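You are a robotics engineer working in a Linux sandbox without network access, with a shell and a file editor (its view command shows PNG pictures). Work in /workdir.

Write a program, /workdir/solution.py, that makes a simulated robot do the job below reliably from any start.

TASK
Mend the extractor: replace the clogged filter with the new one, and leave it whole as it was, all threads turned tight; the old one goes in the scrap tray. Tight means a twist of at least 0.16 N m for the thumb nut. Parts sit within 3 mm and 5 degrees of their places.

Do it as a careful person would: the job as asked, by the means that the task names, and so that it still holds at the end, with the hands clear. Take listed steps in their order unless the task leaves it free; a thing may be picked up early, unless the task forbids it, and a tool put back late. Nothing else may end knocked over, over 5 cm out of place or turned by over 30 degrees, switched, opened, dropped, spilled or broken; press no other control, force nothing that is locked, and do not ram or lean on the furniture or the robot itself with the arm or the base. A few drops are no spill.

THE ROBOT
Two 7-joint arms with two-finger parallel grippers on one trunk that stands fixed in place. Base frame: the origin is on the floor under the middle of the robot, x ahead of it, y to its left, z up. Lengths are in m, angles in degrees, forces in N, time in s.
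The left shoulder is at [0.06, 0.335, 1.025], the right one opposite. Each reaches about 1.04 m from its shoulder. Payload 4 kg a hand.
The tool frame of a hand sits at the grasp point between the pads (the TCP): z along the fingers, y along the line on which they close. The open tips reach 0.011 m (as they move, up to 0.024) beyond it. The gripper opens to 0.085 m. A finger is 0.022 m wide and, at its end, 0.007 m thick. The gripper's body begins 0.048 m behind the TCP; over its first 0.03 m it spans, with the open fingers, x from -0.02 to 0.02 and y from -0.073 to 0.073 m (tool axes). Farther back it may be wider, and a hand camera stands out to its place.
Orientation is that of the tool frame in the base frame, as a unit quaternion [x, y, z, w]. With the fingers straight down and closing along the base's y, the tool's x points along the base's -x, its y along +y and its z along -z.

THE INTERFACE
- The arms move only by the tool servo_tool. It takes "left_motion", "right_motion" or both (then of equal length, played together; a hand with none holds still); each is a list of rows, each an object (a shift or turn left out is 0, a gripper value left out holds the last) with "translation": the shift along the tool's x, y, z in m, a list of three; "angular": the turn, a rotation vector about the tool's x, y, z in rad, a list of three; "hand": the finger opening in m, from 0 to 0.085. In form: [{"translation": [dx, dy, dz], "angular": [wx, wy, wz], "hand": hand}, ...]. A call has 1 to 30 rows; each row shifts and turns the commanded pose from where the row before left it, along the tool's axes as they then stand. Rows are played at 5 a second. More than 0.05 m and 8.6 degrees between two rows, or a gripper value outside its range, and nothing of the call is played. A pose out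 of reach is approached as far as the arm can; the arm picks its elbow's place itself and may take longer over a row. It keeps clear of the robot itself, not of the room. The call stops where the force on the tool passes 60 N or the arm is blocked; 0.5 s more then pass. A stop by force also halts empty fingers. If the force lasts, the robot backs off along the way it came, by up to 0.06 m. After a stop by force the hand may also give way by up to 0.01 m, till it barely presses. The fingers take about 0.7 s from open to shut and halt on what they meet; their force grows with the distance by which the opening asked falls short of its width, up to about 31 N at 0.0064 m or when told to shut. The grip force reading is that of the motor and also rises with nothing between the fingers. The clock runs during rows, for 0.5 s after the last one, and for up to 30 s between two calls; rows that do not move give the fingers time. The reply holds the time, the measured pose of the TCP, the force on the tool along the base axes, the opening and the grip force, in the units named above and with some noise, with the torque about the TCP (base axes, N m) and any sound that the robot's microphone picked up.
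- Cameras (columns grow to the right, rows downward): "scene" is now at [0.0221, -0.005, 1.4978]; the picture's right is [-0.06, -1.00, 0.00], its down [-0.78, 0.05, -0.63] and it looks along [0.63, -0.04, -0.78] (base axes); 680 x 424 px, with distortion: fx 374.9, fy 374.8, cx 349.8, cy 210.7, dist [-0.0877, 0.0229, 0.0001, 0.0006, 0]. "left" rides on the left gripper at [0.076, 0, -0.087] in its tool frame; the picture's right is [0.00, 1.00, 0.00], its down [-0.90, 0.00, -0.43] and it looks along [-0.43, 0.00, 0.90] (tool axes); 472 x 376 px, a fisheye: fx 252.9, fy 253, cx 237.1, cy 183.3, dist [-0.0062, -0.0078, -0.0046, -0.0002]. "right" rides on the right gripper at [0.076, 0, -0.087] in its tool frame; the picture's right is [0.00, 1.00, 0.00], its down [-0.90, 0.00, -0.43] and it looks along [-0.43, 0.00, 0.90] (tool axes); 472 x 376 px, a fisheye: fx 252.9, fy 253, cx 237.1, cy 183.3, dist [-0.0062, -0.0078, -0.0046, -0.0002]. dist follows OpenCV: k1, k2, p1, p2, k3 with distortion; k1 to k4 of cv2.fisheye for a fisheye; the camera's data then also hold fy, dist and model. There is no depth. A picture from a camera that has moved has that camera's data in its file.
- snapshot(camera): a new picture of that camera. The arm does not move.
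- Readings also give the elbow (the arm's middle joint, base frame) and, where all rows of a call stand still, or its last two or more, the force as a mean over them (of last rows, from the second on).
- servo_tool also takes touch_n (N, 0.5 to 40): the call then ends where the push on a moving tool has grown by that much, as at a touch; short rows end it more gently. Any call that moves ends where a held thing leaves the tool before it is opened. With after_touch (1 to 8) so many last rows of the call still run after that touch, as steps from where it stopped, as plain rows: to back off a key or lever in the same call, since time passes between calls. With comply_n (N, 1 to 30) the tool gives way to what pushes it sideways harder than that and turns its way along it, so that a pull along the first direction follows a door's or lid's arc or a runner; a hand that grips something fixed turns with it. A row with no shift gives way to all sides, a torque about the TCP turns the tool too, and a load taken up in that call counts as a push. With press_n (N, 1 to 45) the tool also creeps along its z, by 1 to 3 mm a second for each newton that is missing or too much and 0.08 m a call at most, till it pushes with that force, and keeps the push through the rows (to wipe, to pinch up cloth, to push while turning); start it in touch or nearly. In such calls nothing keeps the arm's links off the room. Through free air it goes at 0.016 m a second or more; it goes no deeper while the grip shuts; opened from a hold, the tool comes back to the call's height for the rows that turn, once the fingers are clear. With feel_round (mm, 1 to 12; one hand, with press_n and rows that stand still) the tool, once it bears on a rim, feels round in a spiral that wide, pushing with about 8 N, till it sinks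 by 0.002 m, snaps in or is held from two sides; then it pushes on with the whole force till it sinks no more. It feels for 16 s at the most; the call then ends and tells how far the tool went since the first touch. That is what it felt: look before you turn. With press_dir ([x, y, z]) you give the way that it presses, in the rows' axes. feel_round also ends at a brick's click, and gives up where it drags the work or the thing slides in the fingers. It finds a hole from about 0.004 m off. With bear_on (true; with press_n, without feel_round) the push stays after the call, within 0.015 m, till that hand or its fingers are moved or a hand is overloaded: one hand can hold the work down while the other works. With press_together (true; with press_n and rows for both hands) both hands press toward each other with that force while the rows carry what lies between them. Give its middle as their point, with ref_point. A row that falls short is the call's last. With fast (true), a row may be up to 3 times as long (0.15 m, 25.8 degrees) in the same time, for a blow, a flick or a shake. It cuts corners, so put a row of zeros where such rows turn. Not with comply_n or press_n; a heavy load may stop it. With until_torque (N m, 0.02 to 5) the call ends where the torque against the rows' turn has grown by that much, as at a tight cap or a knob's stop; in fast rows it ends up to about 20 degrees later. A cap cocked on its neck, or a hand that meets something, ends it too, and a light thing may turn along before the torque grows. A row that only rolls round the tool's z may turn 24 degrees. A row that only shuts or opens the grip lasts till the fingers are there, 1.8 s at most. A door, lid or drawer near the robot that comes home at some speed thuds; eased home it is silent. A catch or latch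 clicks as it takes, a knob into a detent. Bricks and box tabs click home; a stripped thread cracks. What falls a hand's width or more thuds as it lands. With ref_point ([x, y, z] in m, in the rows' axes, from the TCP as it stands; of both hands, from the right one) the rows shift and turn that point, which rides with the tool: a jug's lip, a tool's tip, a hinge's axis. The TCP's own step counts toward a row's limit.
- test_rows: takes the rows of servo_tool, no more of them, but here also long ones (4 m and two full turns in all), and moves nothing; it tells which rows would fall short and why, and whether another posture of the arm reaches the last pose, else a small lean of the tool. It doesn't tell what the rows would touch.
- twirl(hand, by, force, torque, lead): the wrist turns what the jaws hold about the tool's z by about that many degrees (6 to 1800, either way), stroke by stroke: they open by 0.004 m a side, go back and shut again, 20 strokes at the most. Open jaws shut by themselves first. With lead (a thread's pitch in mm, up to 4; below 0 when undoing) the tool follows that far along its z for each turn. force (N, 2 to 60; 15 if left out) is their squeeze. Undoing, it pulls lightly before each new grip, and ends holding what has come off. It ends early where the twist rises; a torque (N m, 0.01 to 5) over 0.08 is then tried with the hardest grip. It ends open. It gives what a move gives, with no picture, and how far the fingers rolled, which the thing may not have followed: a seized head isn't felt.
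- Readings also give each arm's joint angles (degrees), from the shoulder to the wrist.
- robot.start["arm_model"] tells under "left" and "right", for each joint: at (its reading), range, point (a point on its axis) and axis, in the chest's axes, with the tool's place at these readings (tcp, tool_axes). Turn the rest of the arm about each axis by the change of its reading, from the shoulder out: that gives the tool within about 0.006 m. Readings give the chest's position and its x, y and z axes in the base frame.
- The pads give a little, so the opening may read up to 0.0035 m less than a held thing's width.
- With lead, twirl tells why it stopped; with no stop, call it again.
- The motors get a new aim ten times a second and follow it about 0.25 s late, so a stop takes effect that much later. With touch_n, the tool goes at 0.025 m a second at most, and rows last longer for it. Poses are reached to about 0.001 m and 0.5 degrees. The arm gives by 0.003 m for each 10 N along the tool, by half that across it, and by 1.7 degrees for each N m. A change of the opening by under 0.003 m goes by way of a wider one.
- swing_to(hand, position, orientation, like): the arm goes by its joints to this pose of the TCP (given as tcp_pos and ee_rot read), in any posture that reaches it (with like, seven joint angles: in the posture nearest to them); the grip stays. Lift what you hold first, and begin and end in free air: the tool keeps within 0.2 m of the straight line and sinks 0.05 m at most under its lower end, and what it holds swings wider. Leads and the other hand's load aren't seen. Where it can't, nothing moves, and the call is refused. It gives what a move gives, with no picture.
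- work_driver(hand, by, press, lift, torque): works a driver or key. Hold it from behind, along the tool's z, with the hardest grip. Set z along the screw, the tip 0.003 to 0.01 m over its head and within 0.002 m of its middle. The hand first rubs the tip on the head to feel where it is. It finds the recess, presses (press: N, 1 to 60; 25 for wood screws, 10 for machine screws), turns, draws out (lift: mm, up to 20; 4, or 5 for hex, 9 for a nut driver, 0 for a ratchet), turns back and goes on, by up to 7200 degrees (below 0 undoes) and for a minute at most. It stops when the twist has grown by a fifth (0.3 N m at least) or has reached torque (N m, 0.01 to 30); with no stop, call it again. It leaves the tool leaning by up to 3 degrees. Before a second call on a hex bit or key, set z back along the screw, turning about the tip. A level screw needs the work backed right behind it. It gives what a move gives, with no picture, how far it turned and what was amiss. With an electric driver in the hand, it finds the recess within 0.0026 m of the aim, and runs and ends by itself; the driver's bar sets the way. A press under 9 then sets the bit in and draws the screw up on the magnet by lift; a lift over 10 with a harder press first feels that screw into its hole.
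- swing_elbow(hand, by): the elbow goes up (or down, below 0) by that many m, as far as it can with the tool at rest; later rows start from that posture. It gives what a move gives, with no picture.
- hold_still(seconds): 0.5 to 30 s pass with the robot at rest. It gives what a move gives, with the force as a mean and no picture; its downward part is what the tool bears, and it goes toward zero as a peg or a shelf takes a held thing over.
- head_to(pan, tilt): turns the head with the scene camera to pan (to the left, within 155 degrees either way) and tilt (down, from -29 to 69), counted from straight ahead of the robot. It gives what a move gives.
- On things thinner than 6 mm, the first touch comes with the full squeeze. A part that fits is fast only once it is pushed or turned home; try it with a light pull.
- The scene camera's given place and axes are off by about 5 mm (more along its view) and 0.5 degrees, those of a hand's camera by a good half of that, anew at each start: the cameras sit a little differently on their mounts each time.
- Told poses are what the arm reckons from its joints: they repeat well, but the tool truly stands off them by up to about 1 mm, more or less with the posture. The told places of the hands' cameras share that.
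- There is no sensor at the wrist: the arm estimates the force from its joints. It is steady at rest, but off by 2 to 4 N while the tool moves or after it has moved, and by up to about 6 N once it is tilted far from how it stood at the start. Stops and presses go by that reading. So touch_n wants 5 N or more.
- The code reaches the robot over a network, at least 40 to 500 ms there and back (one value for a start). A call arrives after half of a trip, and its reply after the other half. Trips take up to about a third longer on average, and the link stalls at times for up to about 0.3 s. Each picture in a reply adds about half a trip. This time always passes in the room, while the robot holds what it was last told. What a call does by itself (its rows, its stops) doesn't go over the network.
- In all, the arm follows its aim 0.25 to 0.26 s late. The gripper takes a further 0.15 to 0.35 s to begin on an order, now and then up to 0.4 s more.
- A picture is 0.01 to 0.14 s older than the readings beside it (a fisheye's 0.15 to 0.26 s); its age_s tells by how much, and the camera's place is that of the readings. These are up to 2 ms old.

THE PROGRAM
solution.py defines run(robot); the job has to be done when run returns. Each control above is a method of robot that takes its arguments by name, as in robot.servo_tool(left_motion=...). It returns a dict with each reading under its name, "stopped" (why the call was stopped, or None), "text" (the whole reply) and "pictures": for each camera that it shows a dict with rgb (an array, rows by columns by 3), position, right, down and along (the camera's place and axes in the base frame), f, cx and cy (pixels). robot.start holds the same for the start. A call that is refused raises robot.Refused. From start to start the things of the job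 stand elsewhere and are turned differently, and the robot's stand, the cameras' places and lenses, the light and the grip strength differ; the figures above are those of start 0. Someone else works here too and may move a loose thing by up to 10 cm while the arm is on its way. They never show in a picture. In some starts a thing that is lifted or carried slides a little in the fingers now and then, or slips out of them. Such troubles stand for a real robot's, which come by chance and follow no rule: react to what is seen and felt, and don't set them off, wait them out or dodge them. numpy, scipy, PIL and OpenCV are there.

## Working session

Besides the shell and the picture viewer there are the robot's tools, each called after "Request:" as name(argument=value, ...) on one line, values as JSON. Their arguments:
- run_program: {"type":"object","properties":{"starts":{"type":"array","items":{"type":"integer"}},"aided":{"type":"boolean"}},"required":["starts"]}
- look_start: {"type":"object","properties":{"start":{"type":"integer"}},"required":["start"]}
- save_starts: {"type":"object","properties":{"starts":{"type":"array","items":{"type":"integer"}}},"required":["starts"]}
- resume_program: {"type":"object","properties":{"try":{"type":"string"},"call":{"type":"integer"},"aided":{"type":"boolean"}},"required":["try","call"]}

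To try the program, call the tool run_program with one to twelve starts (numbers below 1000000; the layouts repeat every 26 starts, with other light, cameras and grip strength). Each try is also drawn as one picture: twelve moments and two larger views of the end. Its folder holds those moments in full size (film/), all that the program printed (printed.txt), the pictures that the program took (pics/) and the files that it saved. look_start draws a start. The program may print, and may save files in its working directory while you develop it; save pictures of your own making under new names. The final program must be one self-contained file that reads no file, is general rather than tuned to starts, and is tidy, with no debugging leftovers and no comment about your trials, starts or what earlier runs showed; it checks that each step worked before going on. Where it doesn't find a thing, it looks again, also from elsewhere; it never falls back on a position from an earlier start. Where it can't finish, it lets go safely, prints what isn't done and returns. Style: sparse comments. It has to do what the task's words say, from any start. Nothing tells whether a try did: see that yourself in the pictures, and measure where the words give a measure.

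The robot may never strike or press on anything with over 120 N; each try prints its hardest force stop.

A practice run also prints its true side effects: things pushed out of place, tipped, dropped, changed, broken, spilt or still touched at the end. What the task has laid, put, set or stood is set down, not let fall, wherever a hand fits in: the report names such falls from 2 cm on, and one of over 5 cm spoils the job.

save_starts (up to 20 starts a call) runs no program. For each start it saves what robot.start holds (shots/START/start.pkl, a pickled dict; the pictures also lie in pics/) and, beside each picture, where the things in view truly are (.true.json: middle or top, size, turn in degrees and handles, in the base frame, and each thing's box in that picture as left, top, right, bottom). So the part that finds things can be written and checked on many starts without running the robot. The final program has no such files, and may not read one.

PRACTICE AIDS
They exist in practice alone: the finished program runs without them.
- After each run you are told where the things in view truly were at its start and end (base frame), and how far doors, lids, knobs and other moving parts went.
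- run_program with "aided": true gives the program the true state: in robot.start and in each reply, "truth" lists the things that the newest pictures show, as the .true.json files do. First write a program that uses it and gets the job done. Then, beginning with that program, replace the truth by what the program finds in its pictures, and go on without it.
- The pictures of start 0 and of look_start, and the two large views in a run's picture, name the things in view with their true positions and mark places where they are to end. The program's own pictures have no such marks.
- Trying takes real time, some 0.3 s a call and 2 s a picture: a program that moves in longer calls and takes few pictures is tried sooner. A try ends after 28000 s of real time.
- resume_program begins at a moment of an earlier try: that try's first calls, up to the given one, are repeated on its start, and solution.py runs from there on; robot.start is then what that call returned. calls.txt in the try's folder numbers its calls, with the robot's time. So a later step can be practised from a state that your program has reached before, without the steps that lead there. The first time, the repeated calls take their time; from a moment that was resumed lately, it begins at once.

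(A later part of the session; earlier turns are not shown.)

View /workdir/dev/ov0.png

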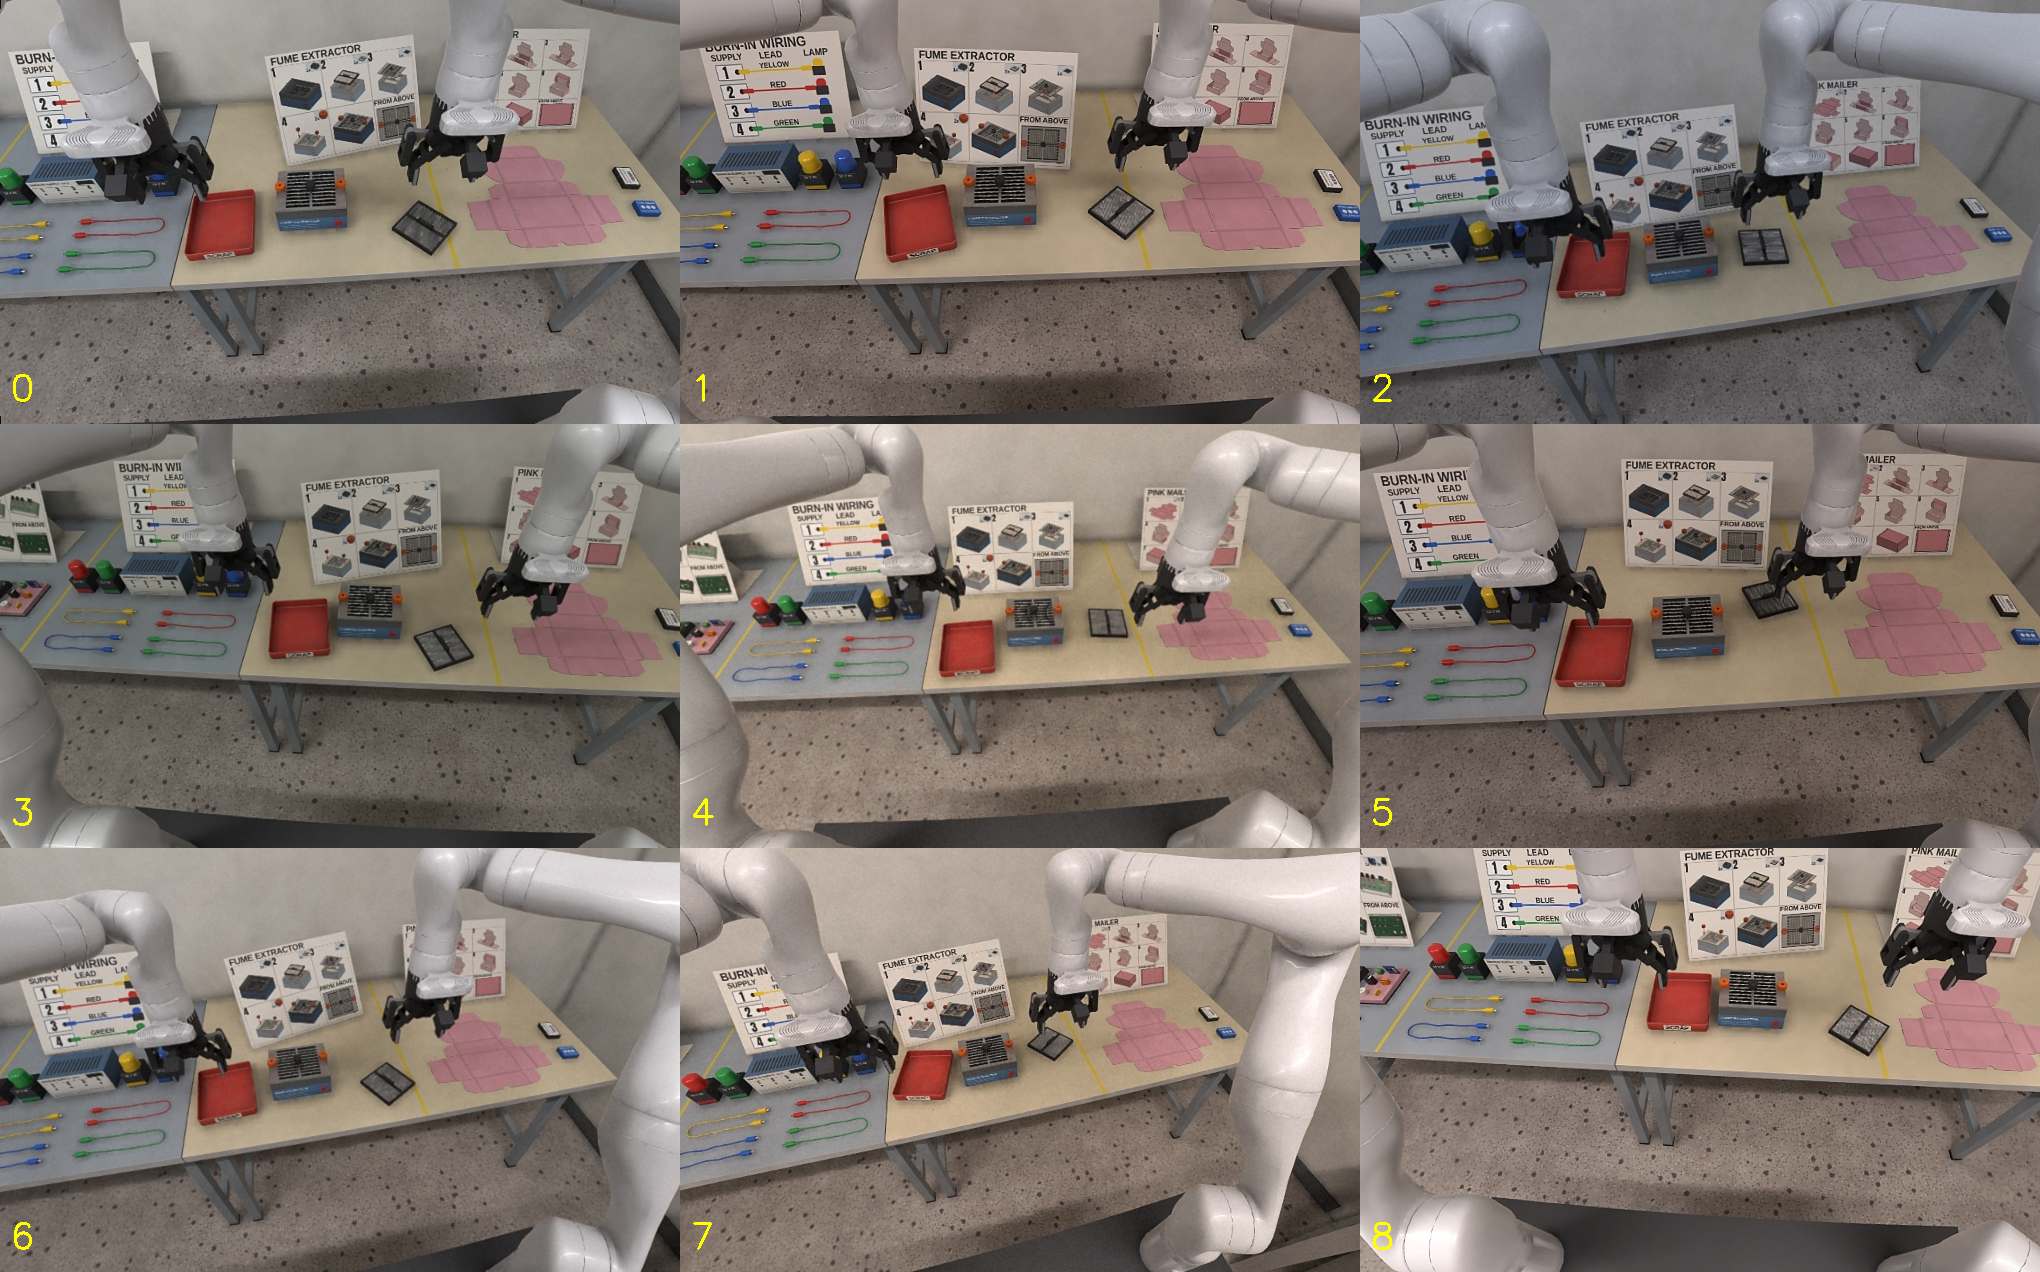

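View /workdir/dev/ov1.png

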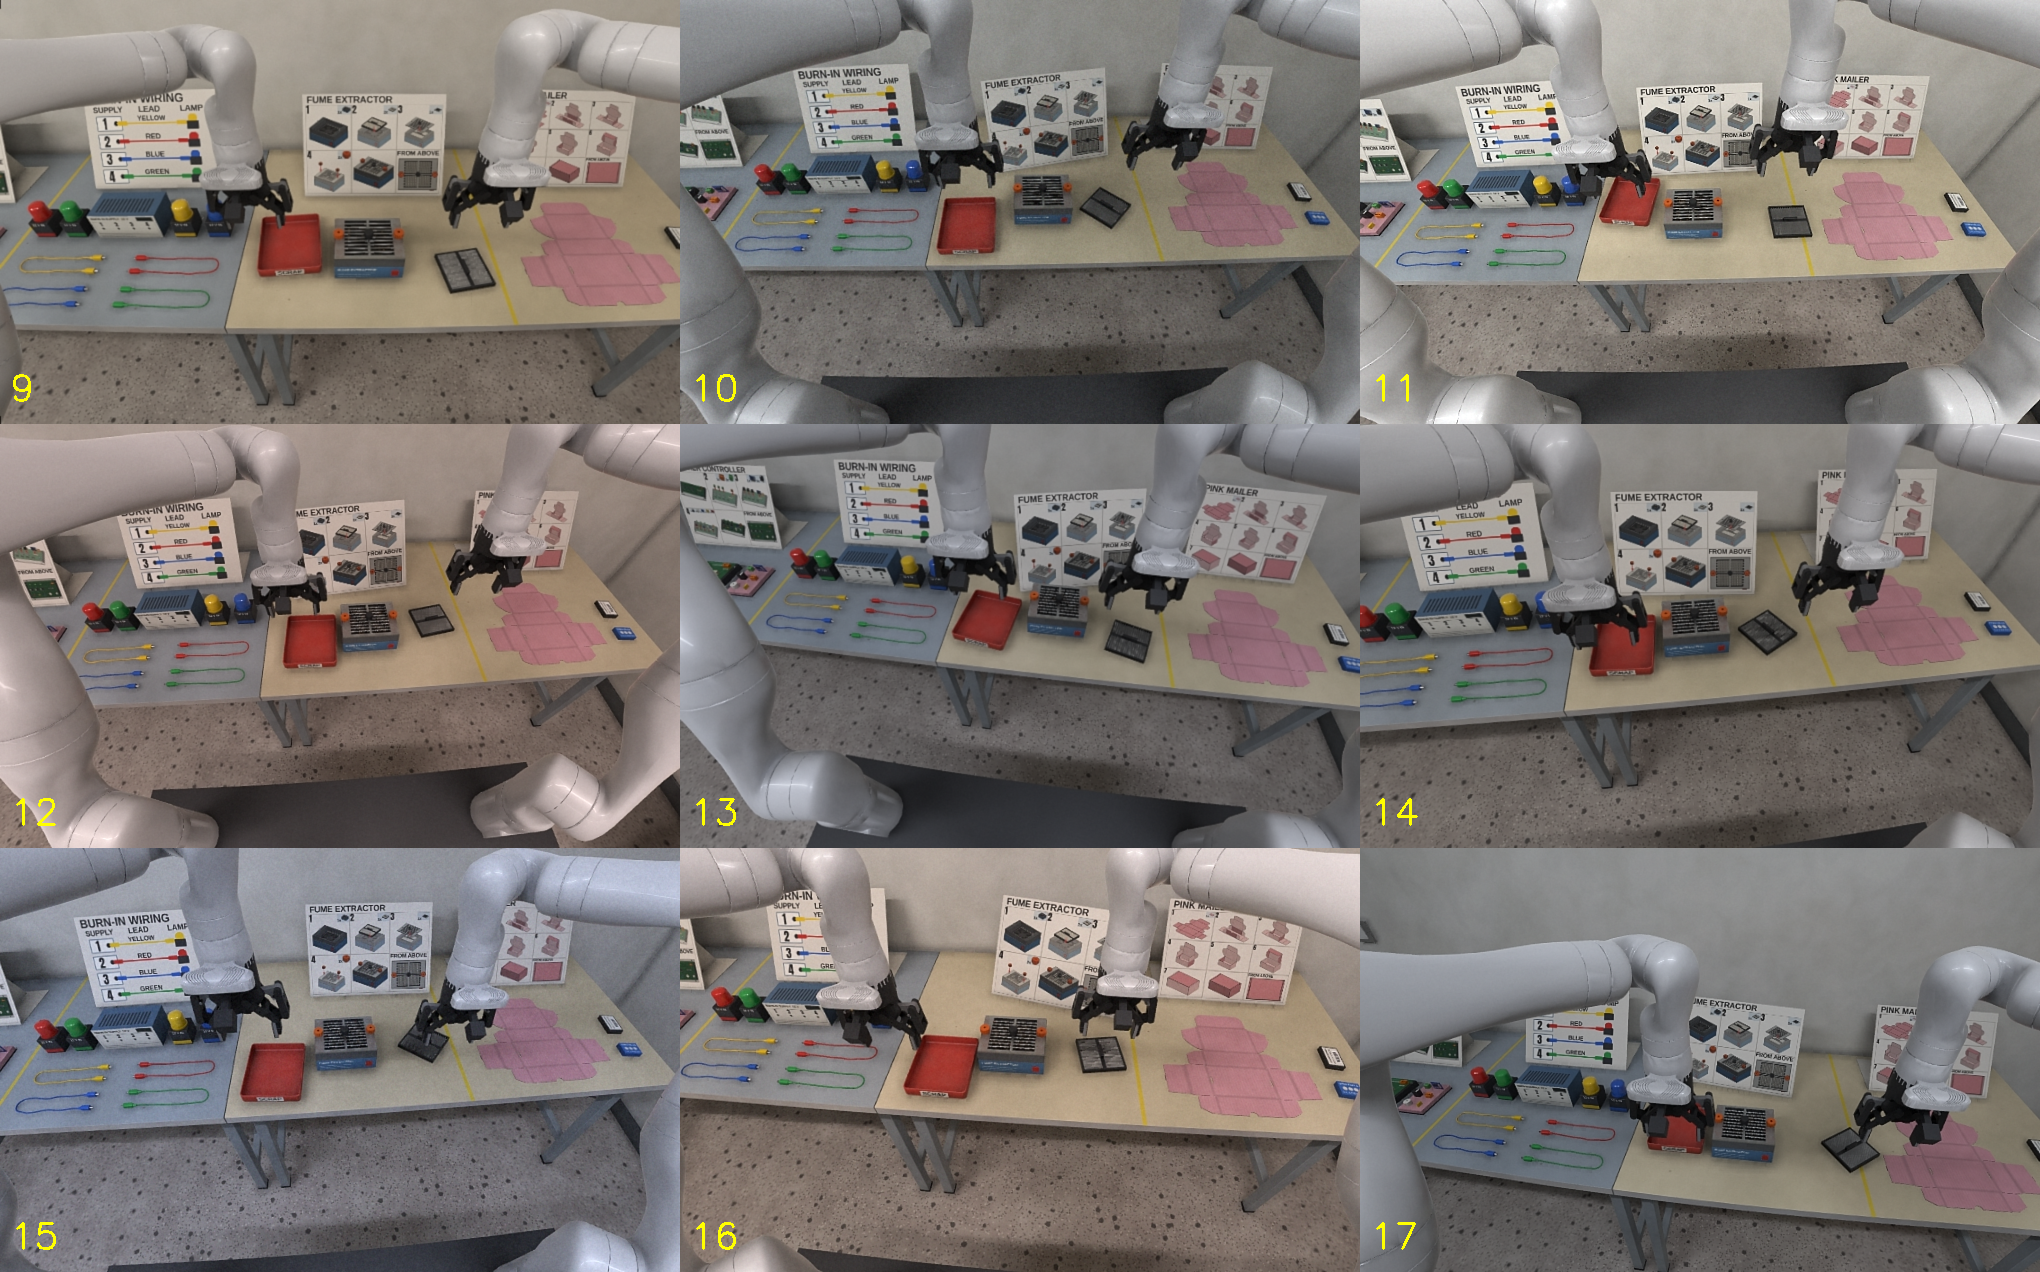

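```bash
cd /workdir; cat > dev/lib0.py <<'E'
import numpy as np, cv2, pickle
from scipy.spatial.transform import Rotation as Rot

def down(yaw=0.0, pitch=0.0):
    return Rot.from_euler('z', yaw, degrees=True) * Rot.from_euler('y', 180 - pitch, degrees=True)

class Arm:
    def __init__(s, robot, side):
        s.r, s.side = robot, side
        s.take(robot.start)
    def take(s, rep):
        s.rep = rep
        s.p = np.array(rep[s.side + '_tcp_pos'], float)
        s.R = Rot.from_quat(rep[s.side + '_ee_rot'])
        s.gap = rep[s.side + '_finger_gap']
        s.f = np.array(rep[s.side + '_contact_force'], float)
        return rep
    def rows(s, p, R=None, step=0.04, turn=8.0, hand=None):
        R = s.R if R is None else R
        p = np.array(p, float)
        rv = (s.R.inv() * R).as_rotvec()
        n = int(max(1, np.ceil(np.linalg.norm(p - s.p) / step), np.ceil(np.degrees(np.linalg.norm(rv)) / turn)))
        out = []
        for i in range(n):
            Ri = s.R * Rot.from_rotvec(rv * i / n)
            row = dict(translation=Ri.inv().apply((p - s.p) / n).tolist(), angular=(rv / n).tolist())
            if hand is not None: row['hand'] = hand
            out.append(row)
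        return out
    def play(s, rows, **kw):
        for i in range(0, len(rows), 30):
            rep = s.take(s.r.servo_tool(**{s.side + '_motion': rows[i:i + 30]}, **kw))
            if rep['stopped']: break
        return rep
    def go(s, p, R=None, step=0.04, turn=8.0, hand=None, **kw):
        rep = s.play(s.rows(p, R, step, turn, hand), **kw)
        print('go', np.round(p, 4), '->', s.p, 'f', s.f, 'gap', s.gap, 'stop', rep['stopped'], 't', rep['clock'])
        return rep
    def grip(s, w):
        rep = s.play([dict(hand=w)])
        print('grip', w, s.gap, rep[s.side + '_grip_force'], s.f)
        return rep
    def snap(s):
        return s.r.snapshot(camera=s.side)
def truth(rep, name):
    return [t for t in rep['truth'] if t['name'] == name]
E
cat dev/lib0.py > solution.py; cat >> solution.py <<'E'

def run(robot):
    print(robot.start['truth'])
    L, A = Arm(robot, 'left'), Arm(robot, 'right')
    c = np.array([0.648, 0.045, 0.83])
    L.go([0.45, 0.40, 1.1], down())
    rep = A.go([0.57, -0.232, 0.85], down(0))
    print(rep['text']); print(rep.keys(), rep['pictures'].keys())
    rep = A.snap(); print(rep['text']); print(rep.keys())
    A.go([0.57, -0.232, 0.79], down(46)); A.snap()
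    A.go([0.57, -0.232, 0.79], down(-44)); A.snap()
    A.go([0.57, -0.232, 0.95], down(0)); A.snap()
    A.go(c + [0, 0, 0.13], down(0)); A.snap()
    A.go(c + [0, 0, 0.04], down(0)); A.snap()
    A.go(c + [0, -0.073, 0.025], down(0)); A.snap()
    A.go(c + [0, -0.073, 0.025], down(90)); A.snap()
    A.go(c + [0, -0.073, 0.08], down(0)); A.snap()
    A.go(c + [-0.04, -0.073, 0.03], down(0, 35)); A.snap()
    A.go(c + [0.0, 0.0, 0.10], down(0, 35)); A.snap()
    A.go(c + [0.1, 0.0, 0.12], down(0, 50)); A.snap()
    robot.snapshot(camera='scene')
E
```

```text
(no output)
```

Request:
run_program(starts=[0], aided=true)

```text
start 0: the program ran to its end; ended at 37 s after 26 calls; force stops 0; side effects: none; picture: runs/003_start0/film.png
truly, at the start (base frame, m): new filter middle [0.57, -0.232, 0.752], turned 46.0 degrees; filter guard middle [0.648, 0.045, 0.83], turned -90.0 degrees; thumb nut middle [0.648, 0.118, 0.831], turned -90.0 degrees; thumb nut middle [0.648, -0.028, 0.831], turned -90.0 degrees; clogged filter middle [0.648, 0.045, 0.804], turned -90.0 degrees; scrap top [0.607, 0.272, 0.744], turned -86.0 degrees; scrap tray middle [0.607, 0.272, 0.755], turned -86.0 degrees; pink mailer left inner wall middle [0.598, -0.39, 0.741], turned to -0.0 degrees (shut 90.0, open 0.0); fume extractor middle [0.648, 0.045, 0.787], turned -90.0 degrees; pink mailer left front ear middle [0.52, -0.459, 0.741], turned to -0.0 degrees (shut 90.0, open 0.0); pink mailer left wall top middle [0.598, -0.42, 0.741], turned to -0.0 degrees (shut 90.0, open 0.0)
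truly, at the end (base frame, m): new filter middle [0.57, -0.232, 0.752], turned 46.0 degrees; filter guard middle [0.648, 0.045, 0.83], turned -90.0 degrees; thumb nut middle [0.648, 0.118, 0.831], turned -90.0 degrees; thumb nut middle [0.648, -0.028, 0.831], turned -90.0 degrees; clogged filter middle [0.648, 0.045, 0.804], turned -90.0 degrees; scrap top [0.607, 0.272, 0.744], turned -86.0 degrees; fume extractor middle [0.648, 0.045, 0.787], turned -90.0 degrees; leaflet middle [0.951, -0.065, 0.873], turned -77.0 degrees; scrap tray middle [0.607, 0.272, 0.755], turned -86.0 degrees; green lead middle [0.523, 0.522, 0.742]; red lead middle [0.623, 0.522, 0.742]; green plug middle [0.501, 0.644, 0.746], turned -86.0 degrees; green plug middle [0.545, 0.644, 0.746], turned -98.0 degrees
truly, parts that move: pink mailer left inner wall turns from 90 (shut) to 0 (open) degrees: -0 at the start, -0 to -0 on the way, -0 at the end; pink mailer left front ear turns from 90 (shut) to 0 (open) degrees: -0 at the start, -0 to -0 on the way, -0 at the end; pink mailer left wall top turns from 90 (shut) to 0 (open) degrees: -0 at the start, -0 to -0 on the way, -0 at the end; pink mailer left outer wall turns from 90 (shut) to 0 (open) degrees: -0 at the start, -0 to -0 on the way, -0 at the end; pink mailer left back ear turns from 90 (shut) to 0 (open) degrees: 0 at the start, 0 to 0 on the way, 0 at the end; pink mailer left lid wing turns from 90 (shut) to 0 (open) degrees: 0 at the start, 0 to 0 on the way, 0 at the end; pink mailer front wall turns from 90 (shut) to 0 (open) degrees: 0 at the start, 0 to 0 on the way, 0 at the end; pink mailer back wall turns from 90 (shut) to 0 (open) degrees: -0 at the start, -0 to -0 on the way, -0 at the end
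-0.2323  0.8497] f [ 0.8  1.  -1.6] gap 0.0851 stop None t 4.5
clock: 4.5
left_tcp_pos: [0.4498, 0.4002, 1.0996]
left_ee_rot: [0.001, 1.0, -0.001, 0.0]
left_contact_force: [-2.2, 3.0, -1.2]
left_torque: [-0.42, -0.18, 0.02]
left_finger_gap: 0.0851
left_grip_force: 0.0
left_joint angles: [-49.3, 18.4, -54.5, 82.5, 14.9, 86.7, 175.5]
left_elbow: [0.137, 0.4319, 1.4261]
right_tcp_pos: [0.5704, -0.2323, 0.8497]
right_ee_rot: [0.0, 1.0, 0.001, -0.001]
right_contact_force: [0.8, 1.0, -1.6]
right_torque: [-0.26, 0.05, -0.08]
right_finger_gap: 0.0851
right_grip_force: 0.0
right_joint angles: [-13.8, 48.1, -44.3, 86.2, 36.5, 60.9, 140.9]
right_elbow: [0.3601, -0.411, 1.309]
right joints allow a turn about the tool's z of: [360.0, -50.0]
chest position: [-0.0002, 0.0, 1.0247]
chest axes: [[1.0, 0.0, 0.0], [0.0, 1.0, 0.0], [0.0, 0.0, 1.0]]
head pan, tilt: [-3.6, 51.0]
dict_keys(['stopped', 'text', 'clock', 'left_tcp_pos', 'left_ee_rot', 'left_contact_force', 'left_torque', 'left_finger_gap', 'left_grip_force', 'left_joint angles', 'left_elbow', 'right_tcp_pos', 'right_ee_rot', 'right_contact_force', 'right_torque', 'right_finger_gap', 'right_grip_force', 'right_joint angles', 'right_elbow', "right joints allow a turn about the tool's z of", 'chest position', 'chest axes', 'head pan, tilt', 'truth', 'pictures']) dict_keys([])
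taken
dict_keys(['stopped', 'text', 'taken', 'truth', 'pictures'])
go [ 0.57  -0.232  0.79 ] -> [ 0.5703 -0.2319  0.7908] f [ 0.5 -0.6 -0.6] gap 0.0851 stop None t 7.2
go [ 0.57  -0.232  0.79 ] -> [ 0.5698 -0.2321  0.7888] f [-0.3  1.6 -0.7] gap 0.0851 stop None t 11.1
go [ 0.57  -0.232  0.95 ] -> [ 0.5697 -0.2327  0.9507] f [-1.   1.3 -0.7] gap 0.0851 stop None t 13.9
go [0.648 0.045 0.96 ] -> [0.645  0.0408 0.9578] f [ 0.4  0.5 -1.3] gap 0.0851 stop None t 17.3
go [0.648 0.045 0.87 ] -> [0.6482 0.0457 0.8705] f [ 0.  -0.3 -0.5] gap 0.0851 stop None t 19.5
go [ 0.648 -0.028  0.855] -> [ 0.6482 -0.0281  0.8553] f [-0.2  1.8 -0.3] gap 0.0851 stop None t 21.4
go [ 0.648 -0.028  0.855] -> [ 0.6482 -0.0306  0.8541] f [ 0.6 -0.5 -1.2] gap 0.0851 stop None t 25.2
go [ 0.648 -0.028  0.91 ] -> [ 0.6479 -0.0272  0.91  ] f [ 0.6  0.4 -1.1] gap 0.0851 stop None t 28.1
go [ 0.608 -0.028  0.86 ] -> [ 0.608  -0.0284  0.8603] f [ 0.6  0.7 -1.1] gap 0.0851 stop None t 30.6
go [0.648 0.045 0.93 ] -> [0.6491 0.045  0.9284] f [-0.5 -0.6 -0.2] gap 0.0851 stop None t 33.5
go [0.748 0.045 0.95 ] -> [0.7472 0.0452 0.9506] f [ 1.  -0.8 -1.9] gap 0.0851 stop None t 35.6
```

```bash
cd /workdir; ls runs/003_start0 runs/003_start0/*/; cat runs/003_start0/calls.txt | cut -c1-200 | head -40; cat > dev/mont.py <<'E'
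import sys, cv2, numpy as np, glob
# usage: mont.py out cols scale files...
out, cols, sc = sys.argv[1], int(sys.argv[2]), float(sys.argv[3])
ims=[]
for f in sys.argv[4:]:
    im=cv2.imread(f); im=cv2.resize(im,None,fx=sc,fy=sc,interpolation=cv2.INTER_CUBIC if sc>1 else cv2.INTER_AREA)
    cv2.putText(im,'/'.join(f.split('/')[-3::2]),(5,15),0,0.5,(0,255,255),1); ims.append(im)
h=max(i.shape[0] for i in ims); w=max(i.shape[1] for i in ims)
ims=[cv2.copyMakeBorder(i,0,h-i.shape[0],0,w-i.shape[1],0) for i in ims]
while len(ims)%cols: ims.append(ims[0]*0)
cv2.imwrite(out,np.vstack([np.hstack(ims[i:i+cols]) for i in range(0,len(ims),cols)]))
E
python3 dev/mont.py dev/m.png 3 1.4 $(ls runs/003_start0/pics/*right.png | tail -12)
```

```text
runs/003_start0:
calls.txt
film
film.png
pics
printed.txt
solution.py

runs/003_start0/film/:
00_0s.png
01_7s.png
02_7s.png
03_14s.png
04_20s.png
05_25s.png
06_25s.png
07_31s.png
08_36s.png
09_37s.png
10_37s.png
11_37s.png

runs/003_start0/pics/:
000_left.json
000_left.png
000_right.json
000_right.png
000_scene.json
000_scene.png
003_right.json
003_right.png
006_right.json
006_right.png
008_right.json
008_right.png
011_right.json
011_right.png
013_right.json
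013_right.png
016_right.json
016_right.png
018_right.json
018_right.png
021_right.json
021_right.png
023_right.json
023_right.png
026_right.json
026_right.png
028_right.json
028_right.png
030_right.json
030_right.png
032_scene.json
032_scene.png
1 2.0 s servo_tool
2 4.5 s servo_tool
3 4.9 s snapshot
4 7.2 s servo_tool
5 7.6 s snapshot
6 11.1 s servo_tool
7 11.4 s snapshot
8 13.9 s servo_tool
9 14.3 s snapshot
10 17.3 s servo_tool
11 17.7 s snapshot
12 19.5 s servo_tool
13 19.9 s snapshot
14 21.4 s servo_tool
15 21.8 s snapshot
16 25.2 s servo_tool
17 25.6 s snapshot
18 28.1 s servo_tool
19 28.5 s snapshot
20 30.6 s servo_tool
21 31.0 s snapshot
22 33.5 s servo_tool
23 33.9 s snapshot
24 35.6 s servo_tool
25 36.0 s snapshot
26 36.6 s snapshot
```

View /workdir/dev/m.png

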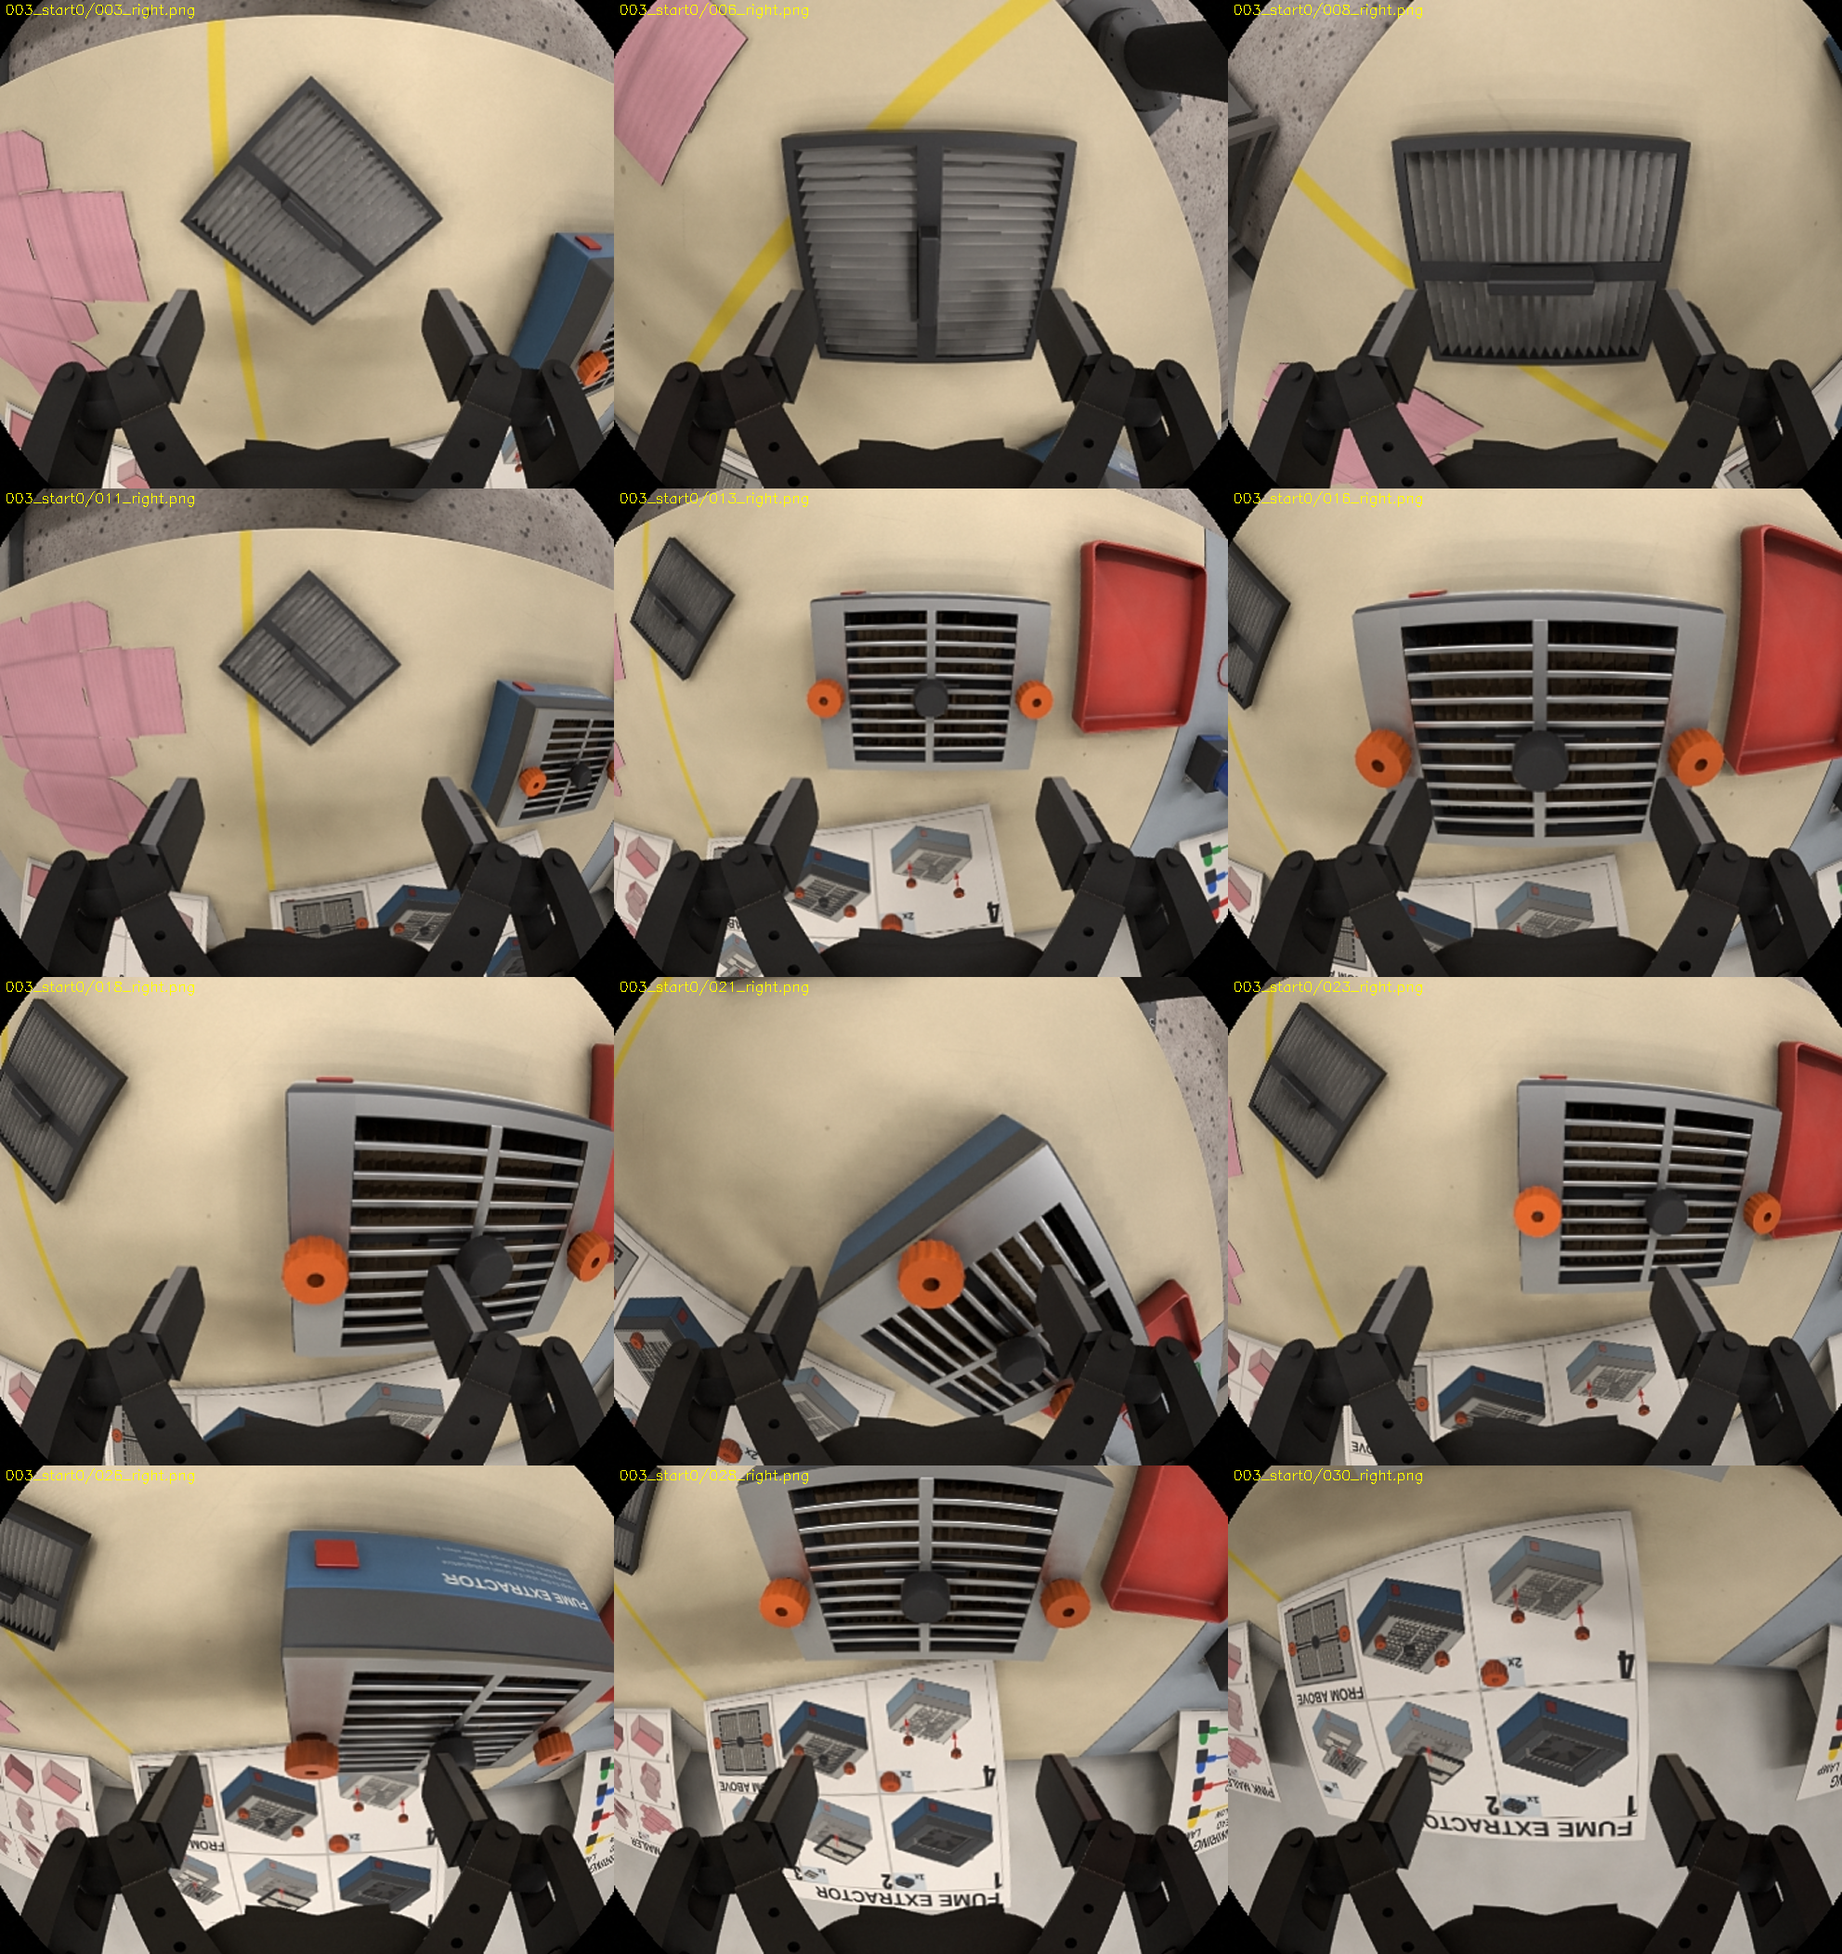

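```bash
cd /workdir; python3 -c "
import cv2,numpy as np
a=cv2.imread('runs/003_start0/pics/030_right.png')[20:300,20:340][::-1,::-1]
b=cv2.imread('runs/003_start0/pics/026_right.png')[20:300,152:472][::-1,::-1]
cv2.imwrite('dev/m.png',cv2.resize(np.hstack([a,b]),None,fx=3,fy=3,interpolation=cv2.INTER_CUBIC))"; cat runs/003_start0/printed.txt | head -5 | cut -c1-3000
```

```text
[{'name': 'new filter', 'centre': [0.57, -0.232, 0.752], 'size': [0.118, 0.118, 0.024], 'yaw': 46.0, 'tilt': 0, 'foot_top_z': [0.74, 0.764]}, {'name': 'filter guard', 'centre': [0.648, 0.045, 0.83], 'size': [0.166, 0.132, 0.024], 'yaw': -90.0, 'tilt': 0, 'foot_top_z': [0.818, 0.842]}, {'name': 'thumb nut', 'centre': [0.648, 0.118, 0.831], 'size': [0.026, 0.026, 0.018], 'yaw': -90.0, 'tilt': 0, 'foot_top_z': [0.822, 0.84]}, {'name': 'thumb nut', 'centre': [0.648, -0.028, 0.831], 'size': [0.026, 0.026, 0.018], 'yaw': -90.0, 'tilt': 0, 'foot_top_z': [0.822, 0.84]}, {'name': 'clogged filter', 'centre': [0.648, 0.045, 0.804], 'size': [0.118, 0.118, 0.024], 'yaw': -90.0, 'tilt': 0, 'foot_top_z': [0.792, 0.816]}, {'name': 'scrap', 'top': [0.607, 0.272, 0.744], 'size': [0.154, 0.184], 'yaw': -86.0}, {'name': 'scrap tray', 'centre': [0.607, 0.272, 0.755], 'size': [0.16, 0.19, 0.03], 'yaw': -86.0, 'tilt': 0, 'foot_top_z': [0.74, 0.77]}, {'name': 'pink mailer left inner wall', 'centre': [0.598, -0.39, 0.741], 'handles': [[0.598, -0.369, 0.741]], 'moves': 'turns', 'axis': [1.0, 0.0, 0.0], 'pivot': [0.598, -0.417, 0.741], 'now': -0.0, 'shut_open': [90.0, 0.0]}, {'name': 'fume extractor', 'centre': [0.648, 0.045, 0.787], 'size': [0.168, 0.136, 0.094], 'yaw': -90.0, 'tilt': 0, 'foot_top_z': [0.74, 0.834]}, {'name': 'pink mailer left front ear', 'centre': [0.52, -0.459, 0.741], 'handles': [[0.524, -0.443, 0.741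]], 'moves': 'turns', 'axis': [1.0, 0.0, 0.0], 'pivot': [0.518, -0.482, 0.741], 'now': -0.0, 'shut_open': [90.0, 0.0]}, {'name': 'pink mailer left wall top', 'centre': [0.598, -0.42, 0.741], 'moves': 'turns', 'axis': [1.0, 0.0, 0.0], 'pivot': [0.598, -0.422, 0.741], 'now': -0.0, 'shut_open': [90.0, 0.0]}]
go [0.45 0.4  1.1 ] -> [0.4499 0.4006 1.0999] f [-1.6  0.8 -0.1] gap 0.0851 stop None t 2.0
go [ 0.57  -0.232  0.85 ] -> [ 0.5704 -0.2323  0.8497] f [ 0.8  1.  -1.6] gap 0.0851 stop None t 4.5
clock: 4.5
left_tcp_pos: [0.4498, 0.4002, 1.0996]
```

View /workdir/dev/m.png

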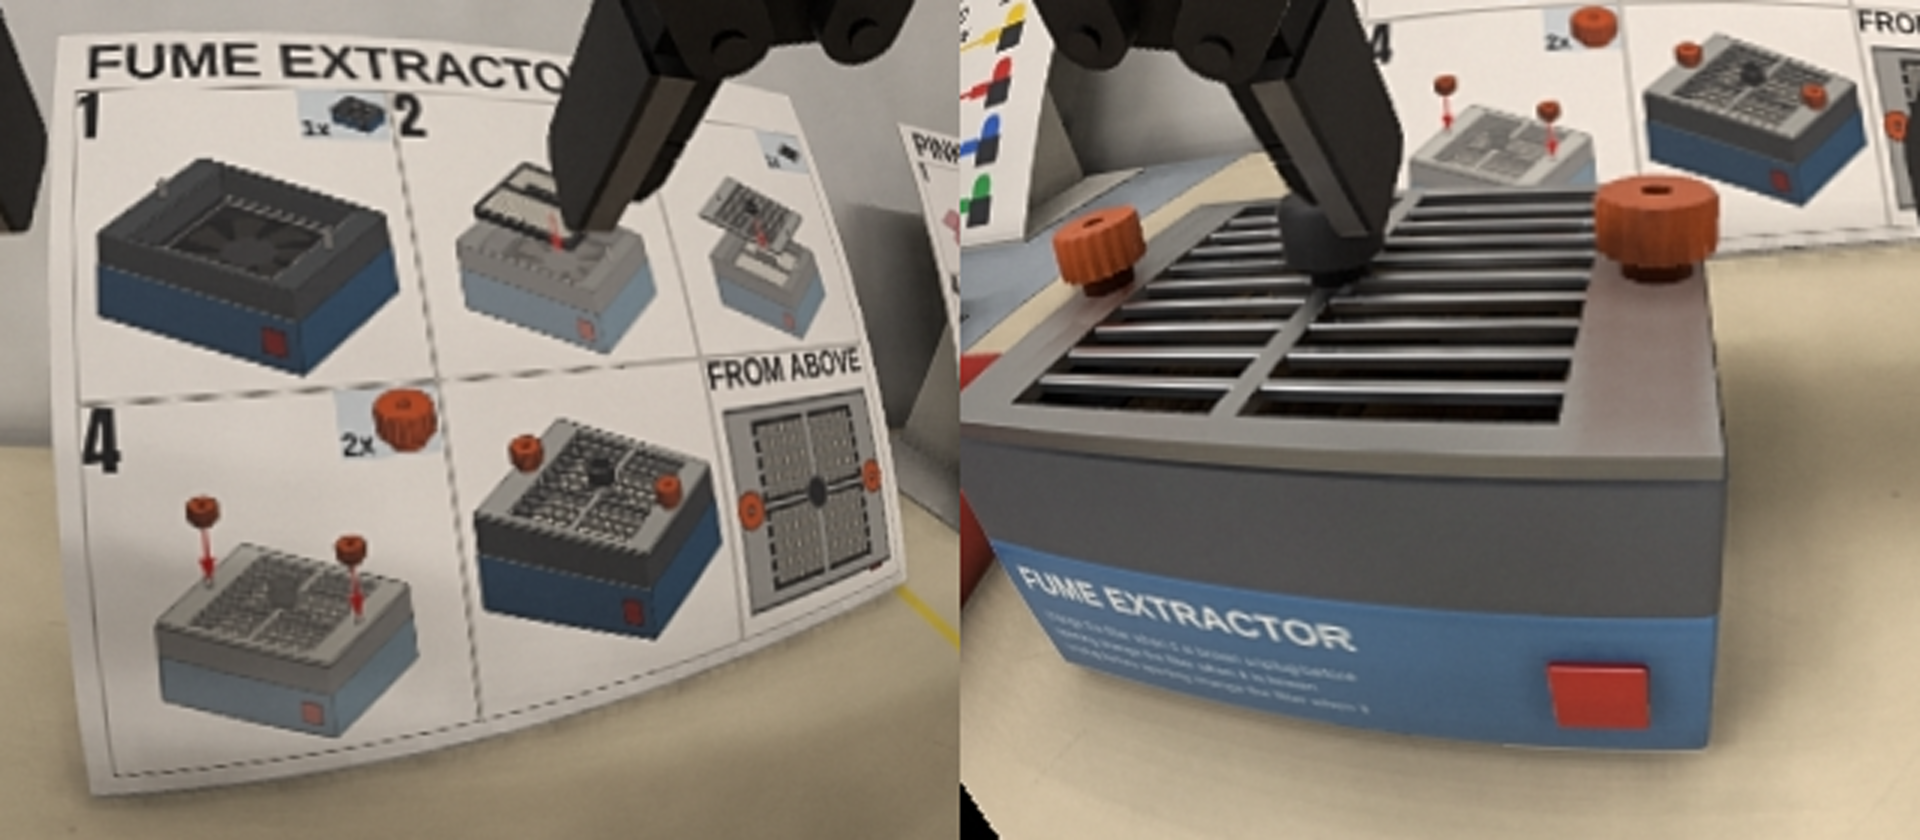

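```bash
cd /workdir; cat dev/lib0.py > solution.py; cat >> solution.py <<'E'

def short(rep, side='right'):
    print('\n'.join(l for l in rep['text'].split('\n') if not l.startswith(('left_' if side=='right' else 'right_', 'chest', 'head'))))
def tr(rep):
    for t in rep['truth']:
        if any(k in t['name'] for k in ['filter','nut','extractor']): print('   ', t['name'], t['centre'], t['yaw'], t['tilt'], t['foot_top_z'])

def run(robot):
    L, A = Arm(robot, 'left'), Arm(robot, 'right')
    c = np.array([0.648, 0.045, 0.83])
    L.go([0.45, 0.40, 1.1], down())
    A.go([0.52, -0.08, 0.80], down(-90), hand=0.0)
    A.go([0.52, -0.08, 0.775]); A.snap()
    short(A.go([0.52, -0.08, 0.755], step=0.002, touch_n=6))
    short(A.take(robot.hold_still(seconds=0.6)))
    A.go([0.52, -0.08, 0.90], hand=0.045)
    A.go([0.648, -0.028, 0.90], down(-90))
    A.go([0.648, -0.028, 0.850], down(-90))
    A.go([0.648, -0.028, 0.850], down(-90))
    tr(A.snap())
    for i in range(6):
        rep = A.take(robot.twirl(hand='right', by=-360, force=30, lead=-1.0))
        short(rep)
        tr(A.snap())
E
```

```text
(no output)
```

Request:
run_program(starts=[0], aided=true)

```text
start 0: the program ran to its end; ended at 272 s after 23 calls; force stops 0; side effects: none; picture: runs/004_start0/film.png
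truly, at the start (base frame, m): new filter middle [0.57, -0.232, 0.752], turned 46.0 degrees; filter guard middle [0.648, 0.045, 0.83], turned -90.0 degrees; thumb nut middle [0.648, 0.118, 0.831], turned -90.0 degrees; thumb nut middle [0.648, -0.028, 0.831], turned -90.0 degrees; clogged filter middle [0.648, 0.045, 0.804], turned -90.0 degrees; scrap top [0.607, 0.272, 0.744], turned -86.0 degrees; scrap tray middle [0.607, 0.272, 0.755], turned -86.0 degrees; pink mailer left inner wall middle [0.598, -0.39, 0.741], turned to -0.0 degrees (shut 90.0, open 0.0); fume extractor middle [0.648, 0.045, 0.787], turned -90.0 degrees; pink mailer left front ear middle [0.52, -0.459, 0.741], turned to -0.0 degrees (shut 90.0, open 0.0); pink mailer left wall top middle [0.598, -0.42, 0.741], turned to -0.0 degrees (shut 90.0, open 0.0)
truly, at the end (base frame, m): new filter middle [0.57, -0.232, 0.752], turned 46.0 degrees; filter guard middle [0.648, 0.045, 0.83], turned -90.0 degrees; thumb nut middle [0.648, 0.118, 0.831], turned -90.0 degrees; thumb nut middle [0.648, -0.028, 0.837], turned -91.0 degrees; clogged filter middle [0.648, 0.045, 0.804], turned -90.0 degrees; scrap top [0.607, 0.272, 0.744], turned -86.0 degrees; fume extractor middle [0.648, 0.045, 0.787], turned -90.0 degrees; leaflet middle [0.951, -0.065, 0.873], turned -77.0 degrees; scrap tray middle [0.607, 0.272, 0.755], turned -86.0 degrees; pink mailer left inner wall middle [0.598, -0.39, 0.741], turned to -0.0 degrees (shut 90.0, open 0.0); green lead middle [0.523, 0.522, 0.742]; pink mailer left wall top middle [0.598, -0.42, 0.741], turned to -0.0 degrees (shut 90.0, open 0.0); red lead middle [0.623, 0.522, 0.742]; green plug middle [0.501, 0.644, 0.746], turned -86.0 degrees; pink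 mailer left outer wall middle [0.598, -0.451, 0.741], turned to -0.0 degrees (shut 90.0, open 0.0); green plug middle [0.545, 0.644, 0.746], turned -98.0 degrees
truly, parts that move: pink mailer left inner wall turns from 90 (shut) to 0 (open) degrees: -0 at the start, -0 to -0 on the way, -0 at the end; pink mailer left front ear turns from 90 (shut) to 0 (open) degrees: -0 at the start, -0 to -0 on the way, -0 at the end; pink mailer left wall top turns from 90 (shut) to 0 (open) degrees: -0 at the start, -0 to -0 on the way, -0 at the end; pink mailer left outer wall turns from 90 (shut) to 0 (open) degrees: -0 at the start, -0 to -0 on the way, -0 at the end; pink mailer left back ear turns from 90 (shut) to 0 (open) degrees: 0 at the start, 0 to 0 on the way, 0 at the end
 nut [0.648, 0.118, 0.831] -90.0 0 [0.822, 0.84]
    thumb nut [0.648, -0.028, 0.834] -90.0 0 [0.825, 0.843]
    clogged filter [0.648, 0.045, 0.804] -90.0 0 [0.792, 0.816]
    fume extractor [0.648, 0.045, 0.787] -90.0 0 [0.74, 0.834]
clock: 187.2
right_tcp_pos: [0.6485, -0.0286, 0.8546]
right_ee_rot: [0.702, 0.712, -0.007, -0.005]
right_contact_force: [0.0, 0.9, -0.9]
right_mean force: [0.24, 0.84, -0.56]
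right_torque: [-0.05, -0.05, -0.1]
right_finger_gap: 0.0388
right_grip_force: 0.0
right_joint angles: [22.3, 60.1, -14.0, 44.5, 11.9, 77.5, 58.6]
right_elbow: [0.3991, -0.197, 1.236]
fingers rolled: -360.0
strokes: 4
    new filter [0.57, -0.232, 0.752] 46.0 0 [0.74, 0.764]
    filter guard [0.648, 0.045, 0.83] -90.0 0 [0.818, 0.842]
    thumb nut [0.648, 0.118, 0.831] -90.0 0 [0.822, 0.84]
    thumb nut [0.648, -0.028, 0.835] -90.0 0 [0.826, 0.844]
    clogged filter [0.648, 0.045, 0.804] -90.0 0 [0.792, 0.816]
    fume extractor [0.648, 0.045, 0.787] -90.0 0 [0.74, 0.834]
clock: 229.0
right_tcp_pos: [0.6484, -0.0287, 0.856]
right_ee_rot: [0.699, 0.715, -0.008, -0.005]
right_contact_force: [0.1, 1.1, -1.5]
right_mean force: [0.45, 1.08, -1.21]
right_torque: [-0.22, 0.04, 0.02]
right_finger_gap: 0.0388
right_grip_force: 0.0
right_joint angles: [22.4, 60.1, -13.7, 44.2, 11.7, 77.8, 59.2]
right_elbow: [0.3987, -0.196, 1.236]
fingers rolled: -360.0
strokes: 4
    new filter [0.57, -0.232, 0.752] 46.0 0 [0.74, 0.764]
    filter guard [0.648, 0.045, 0.83] -90.0 0 [0.818, 0.842]
    thumb nut [0.648, 0.118, 0.831] -90.0 0 [0.822, 0.84]
    thumb nut [0.648, -0.028, 0.836] -90.0 0 [0.827, 0.845]
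    clogged filter [0.648, 0.045, 0.804] -90.0 0 [0.792, 0.816]
    fume extractor [0.648, 0.045, 0.787] -90.0 0 [0.74, 0.834]
clock: 271.1
right_tcp_pos: [0.6482, -0.0282, 0.8571]
right_ee_rot: [0.698, 0.716, -0.008, -0.004]
right_contact_force: [1.1, 0.6, 0.3]
right_mean force: [0.78, 0.76, 0.61]
right_torque: [-0.13, 0.08, -0.06]
right_finger_gap: 0.0388
right_grip_force: 0.1
right_joint angles: [22.7, 59.9, -13.3, 44.2, 11.6, 77.8, 59.4]
right_elbow: [0.3979, -0.195, 1.237]
fingers rolled: -360.0
strokes: 4
    new filter [0.57, -0.232, 0.752] 46.0 0 [0.74, 0.764]
    filter guard [0.648, 0.045, 0.83] -90.0 0 [0.818, 0.842]
    thumb nut [0.648, 0.118, 0.831] -90.0 0 [0.822, 0.84]
    thumb nut [0.648, -0.028, 0.837] -91.0 0 [0.828, 0.846]
    clogged filter [0.648, 0.045, 0.804] -90.0 0 [0.792, 0.816]
    fume extractor [0.648, 0.045, 0.787] -90.0 0 [0.74, 0.834]
```

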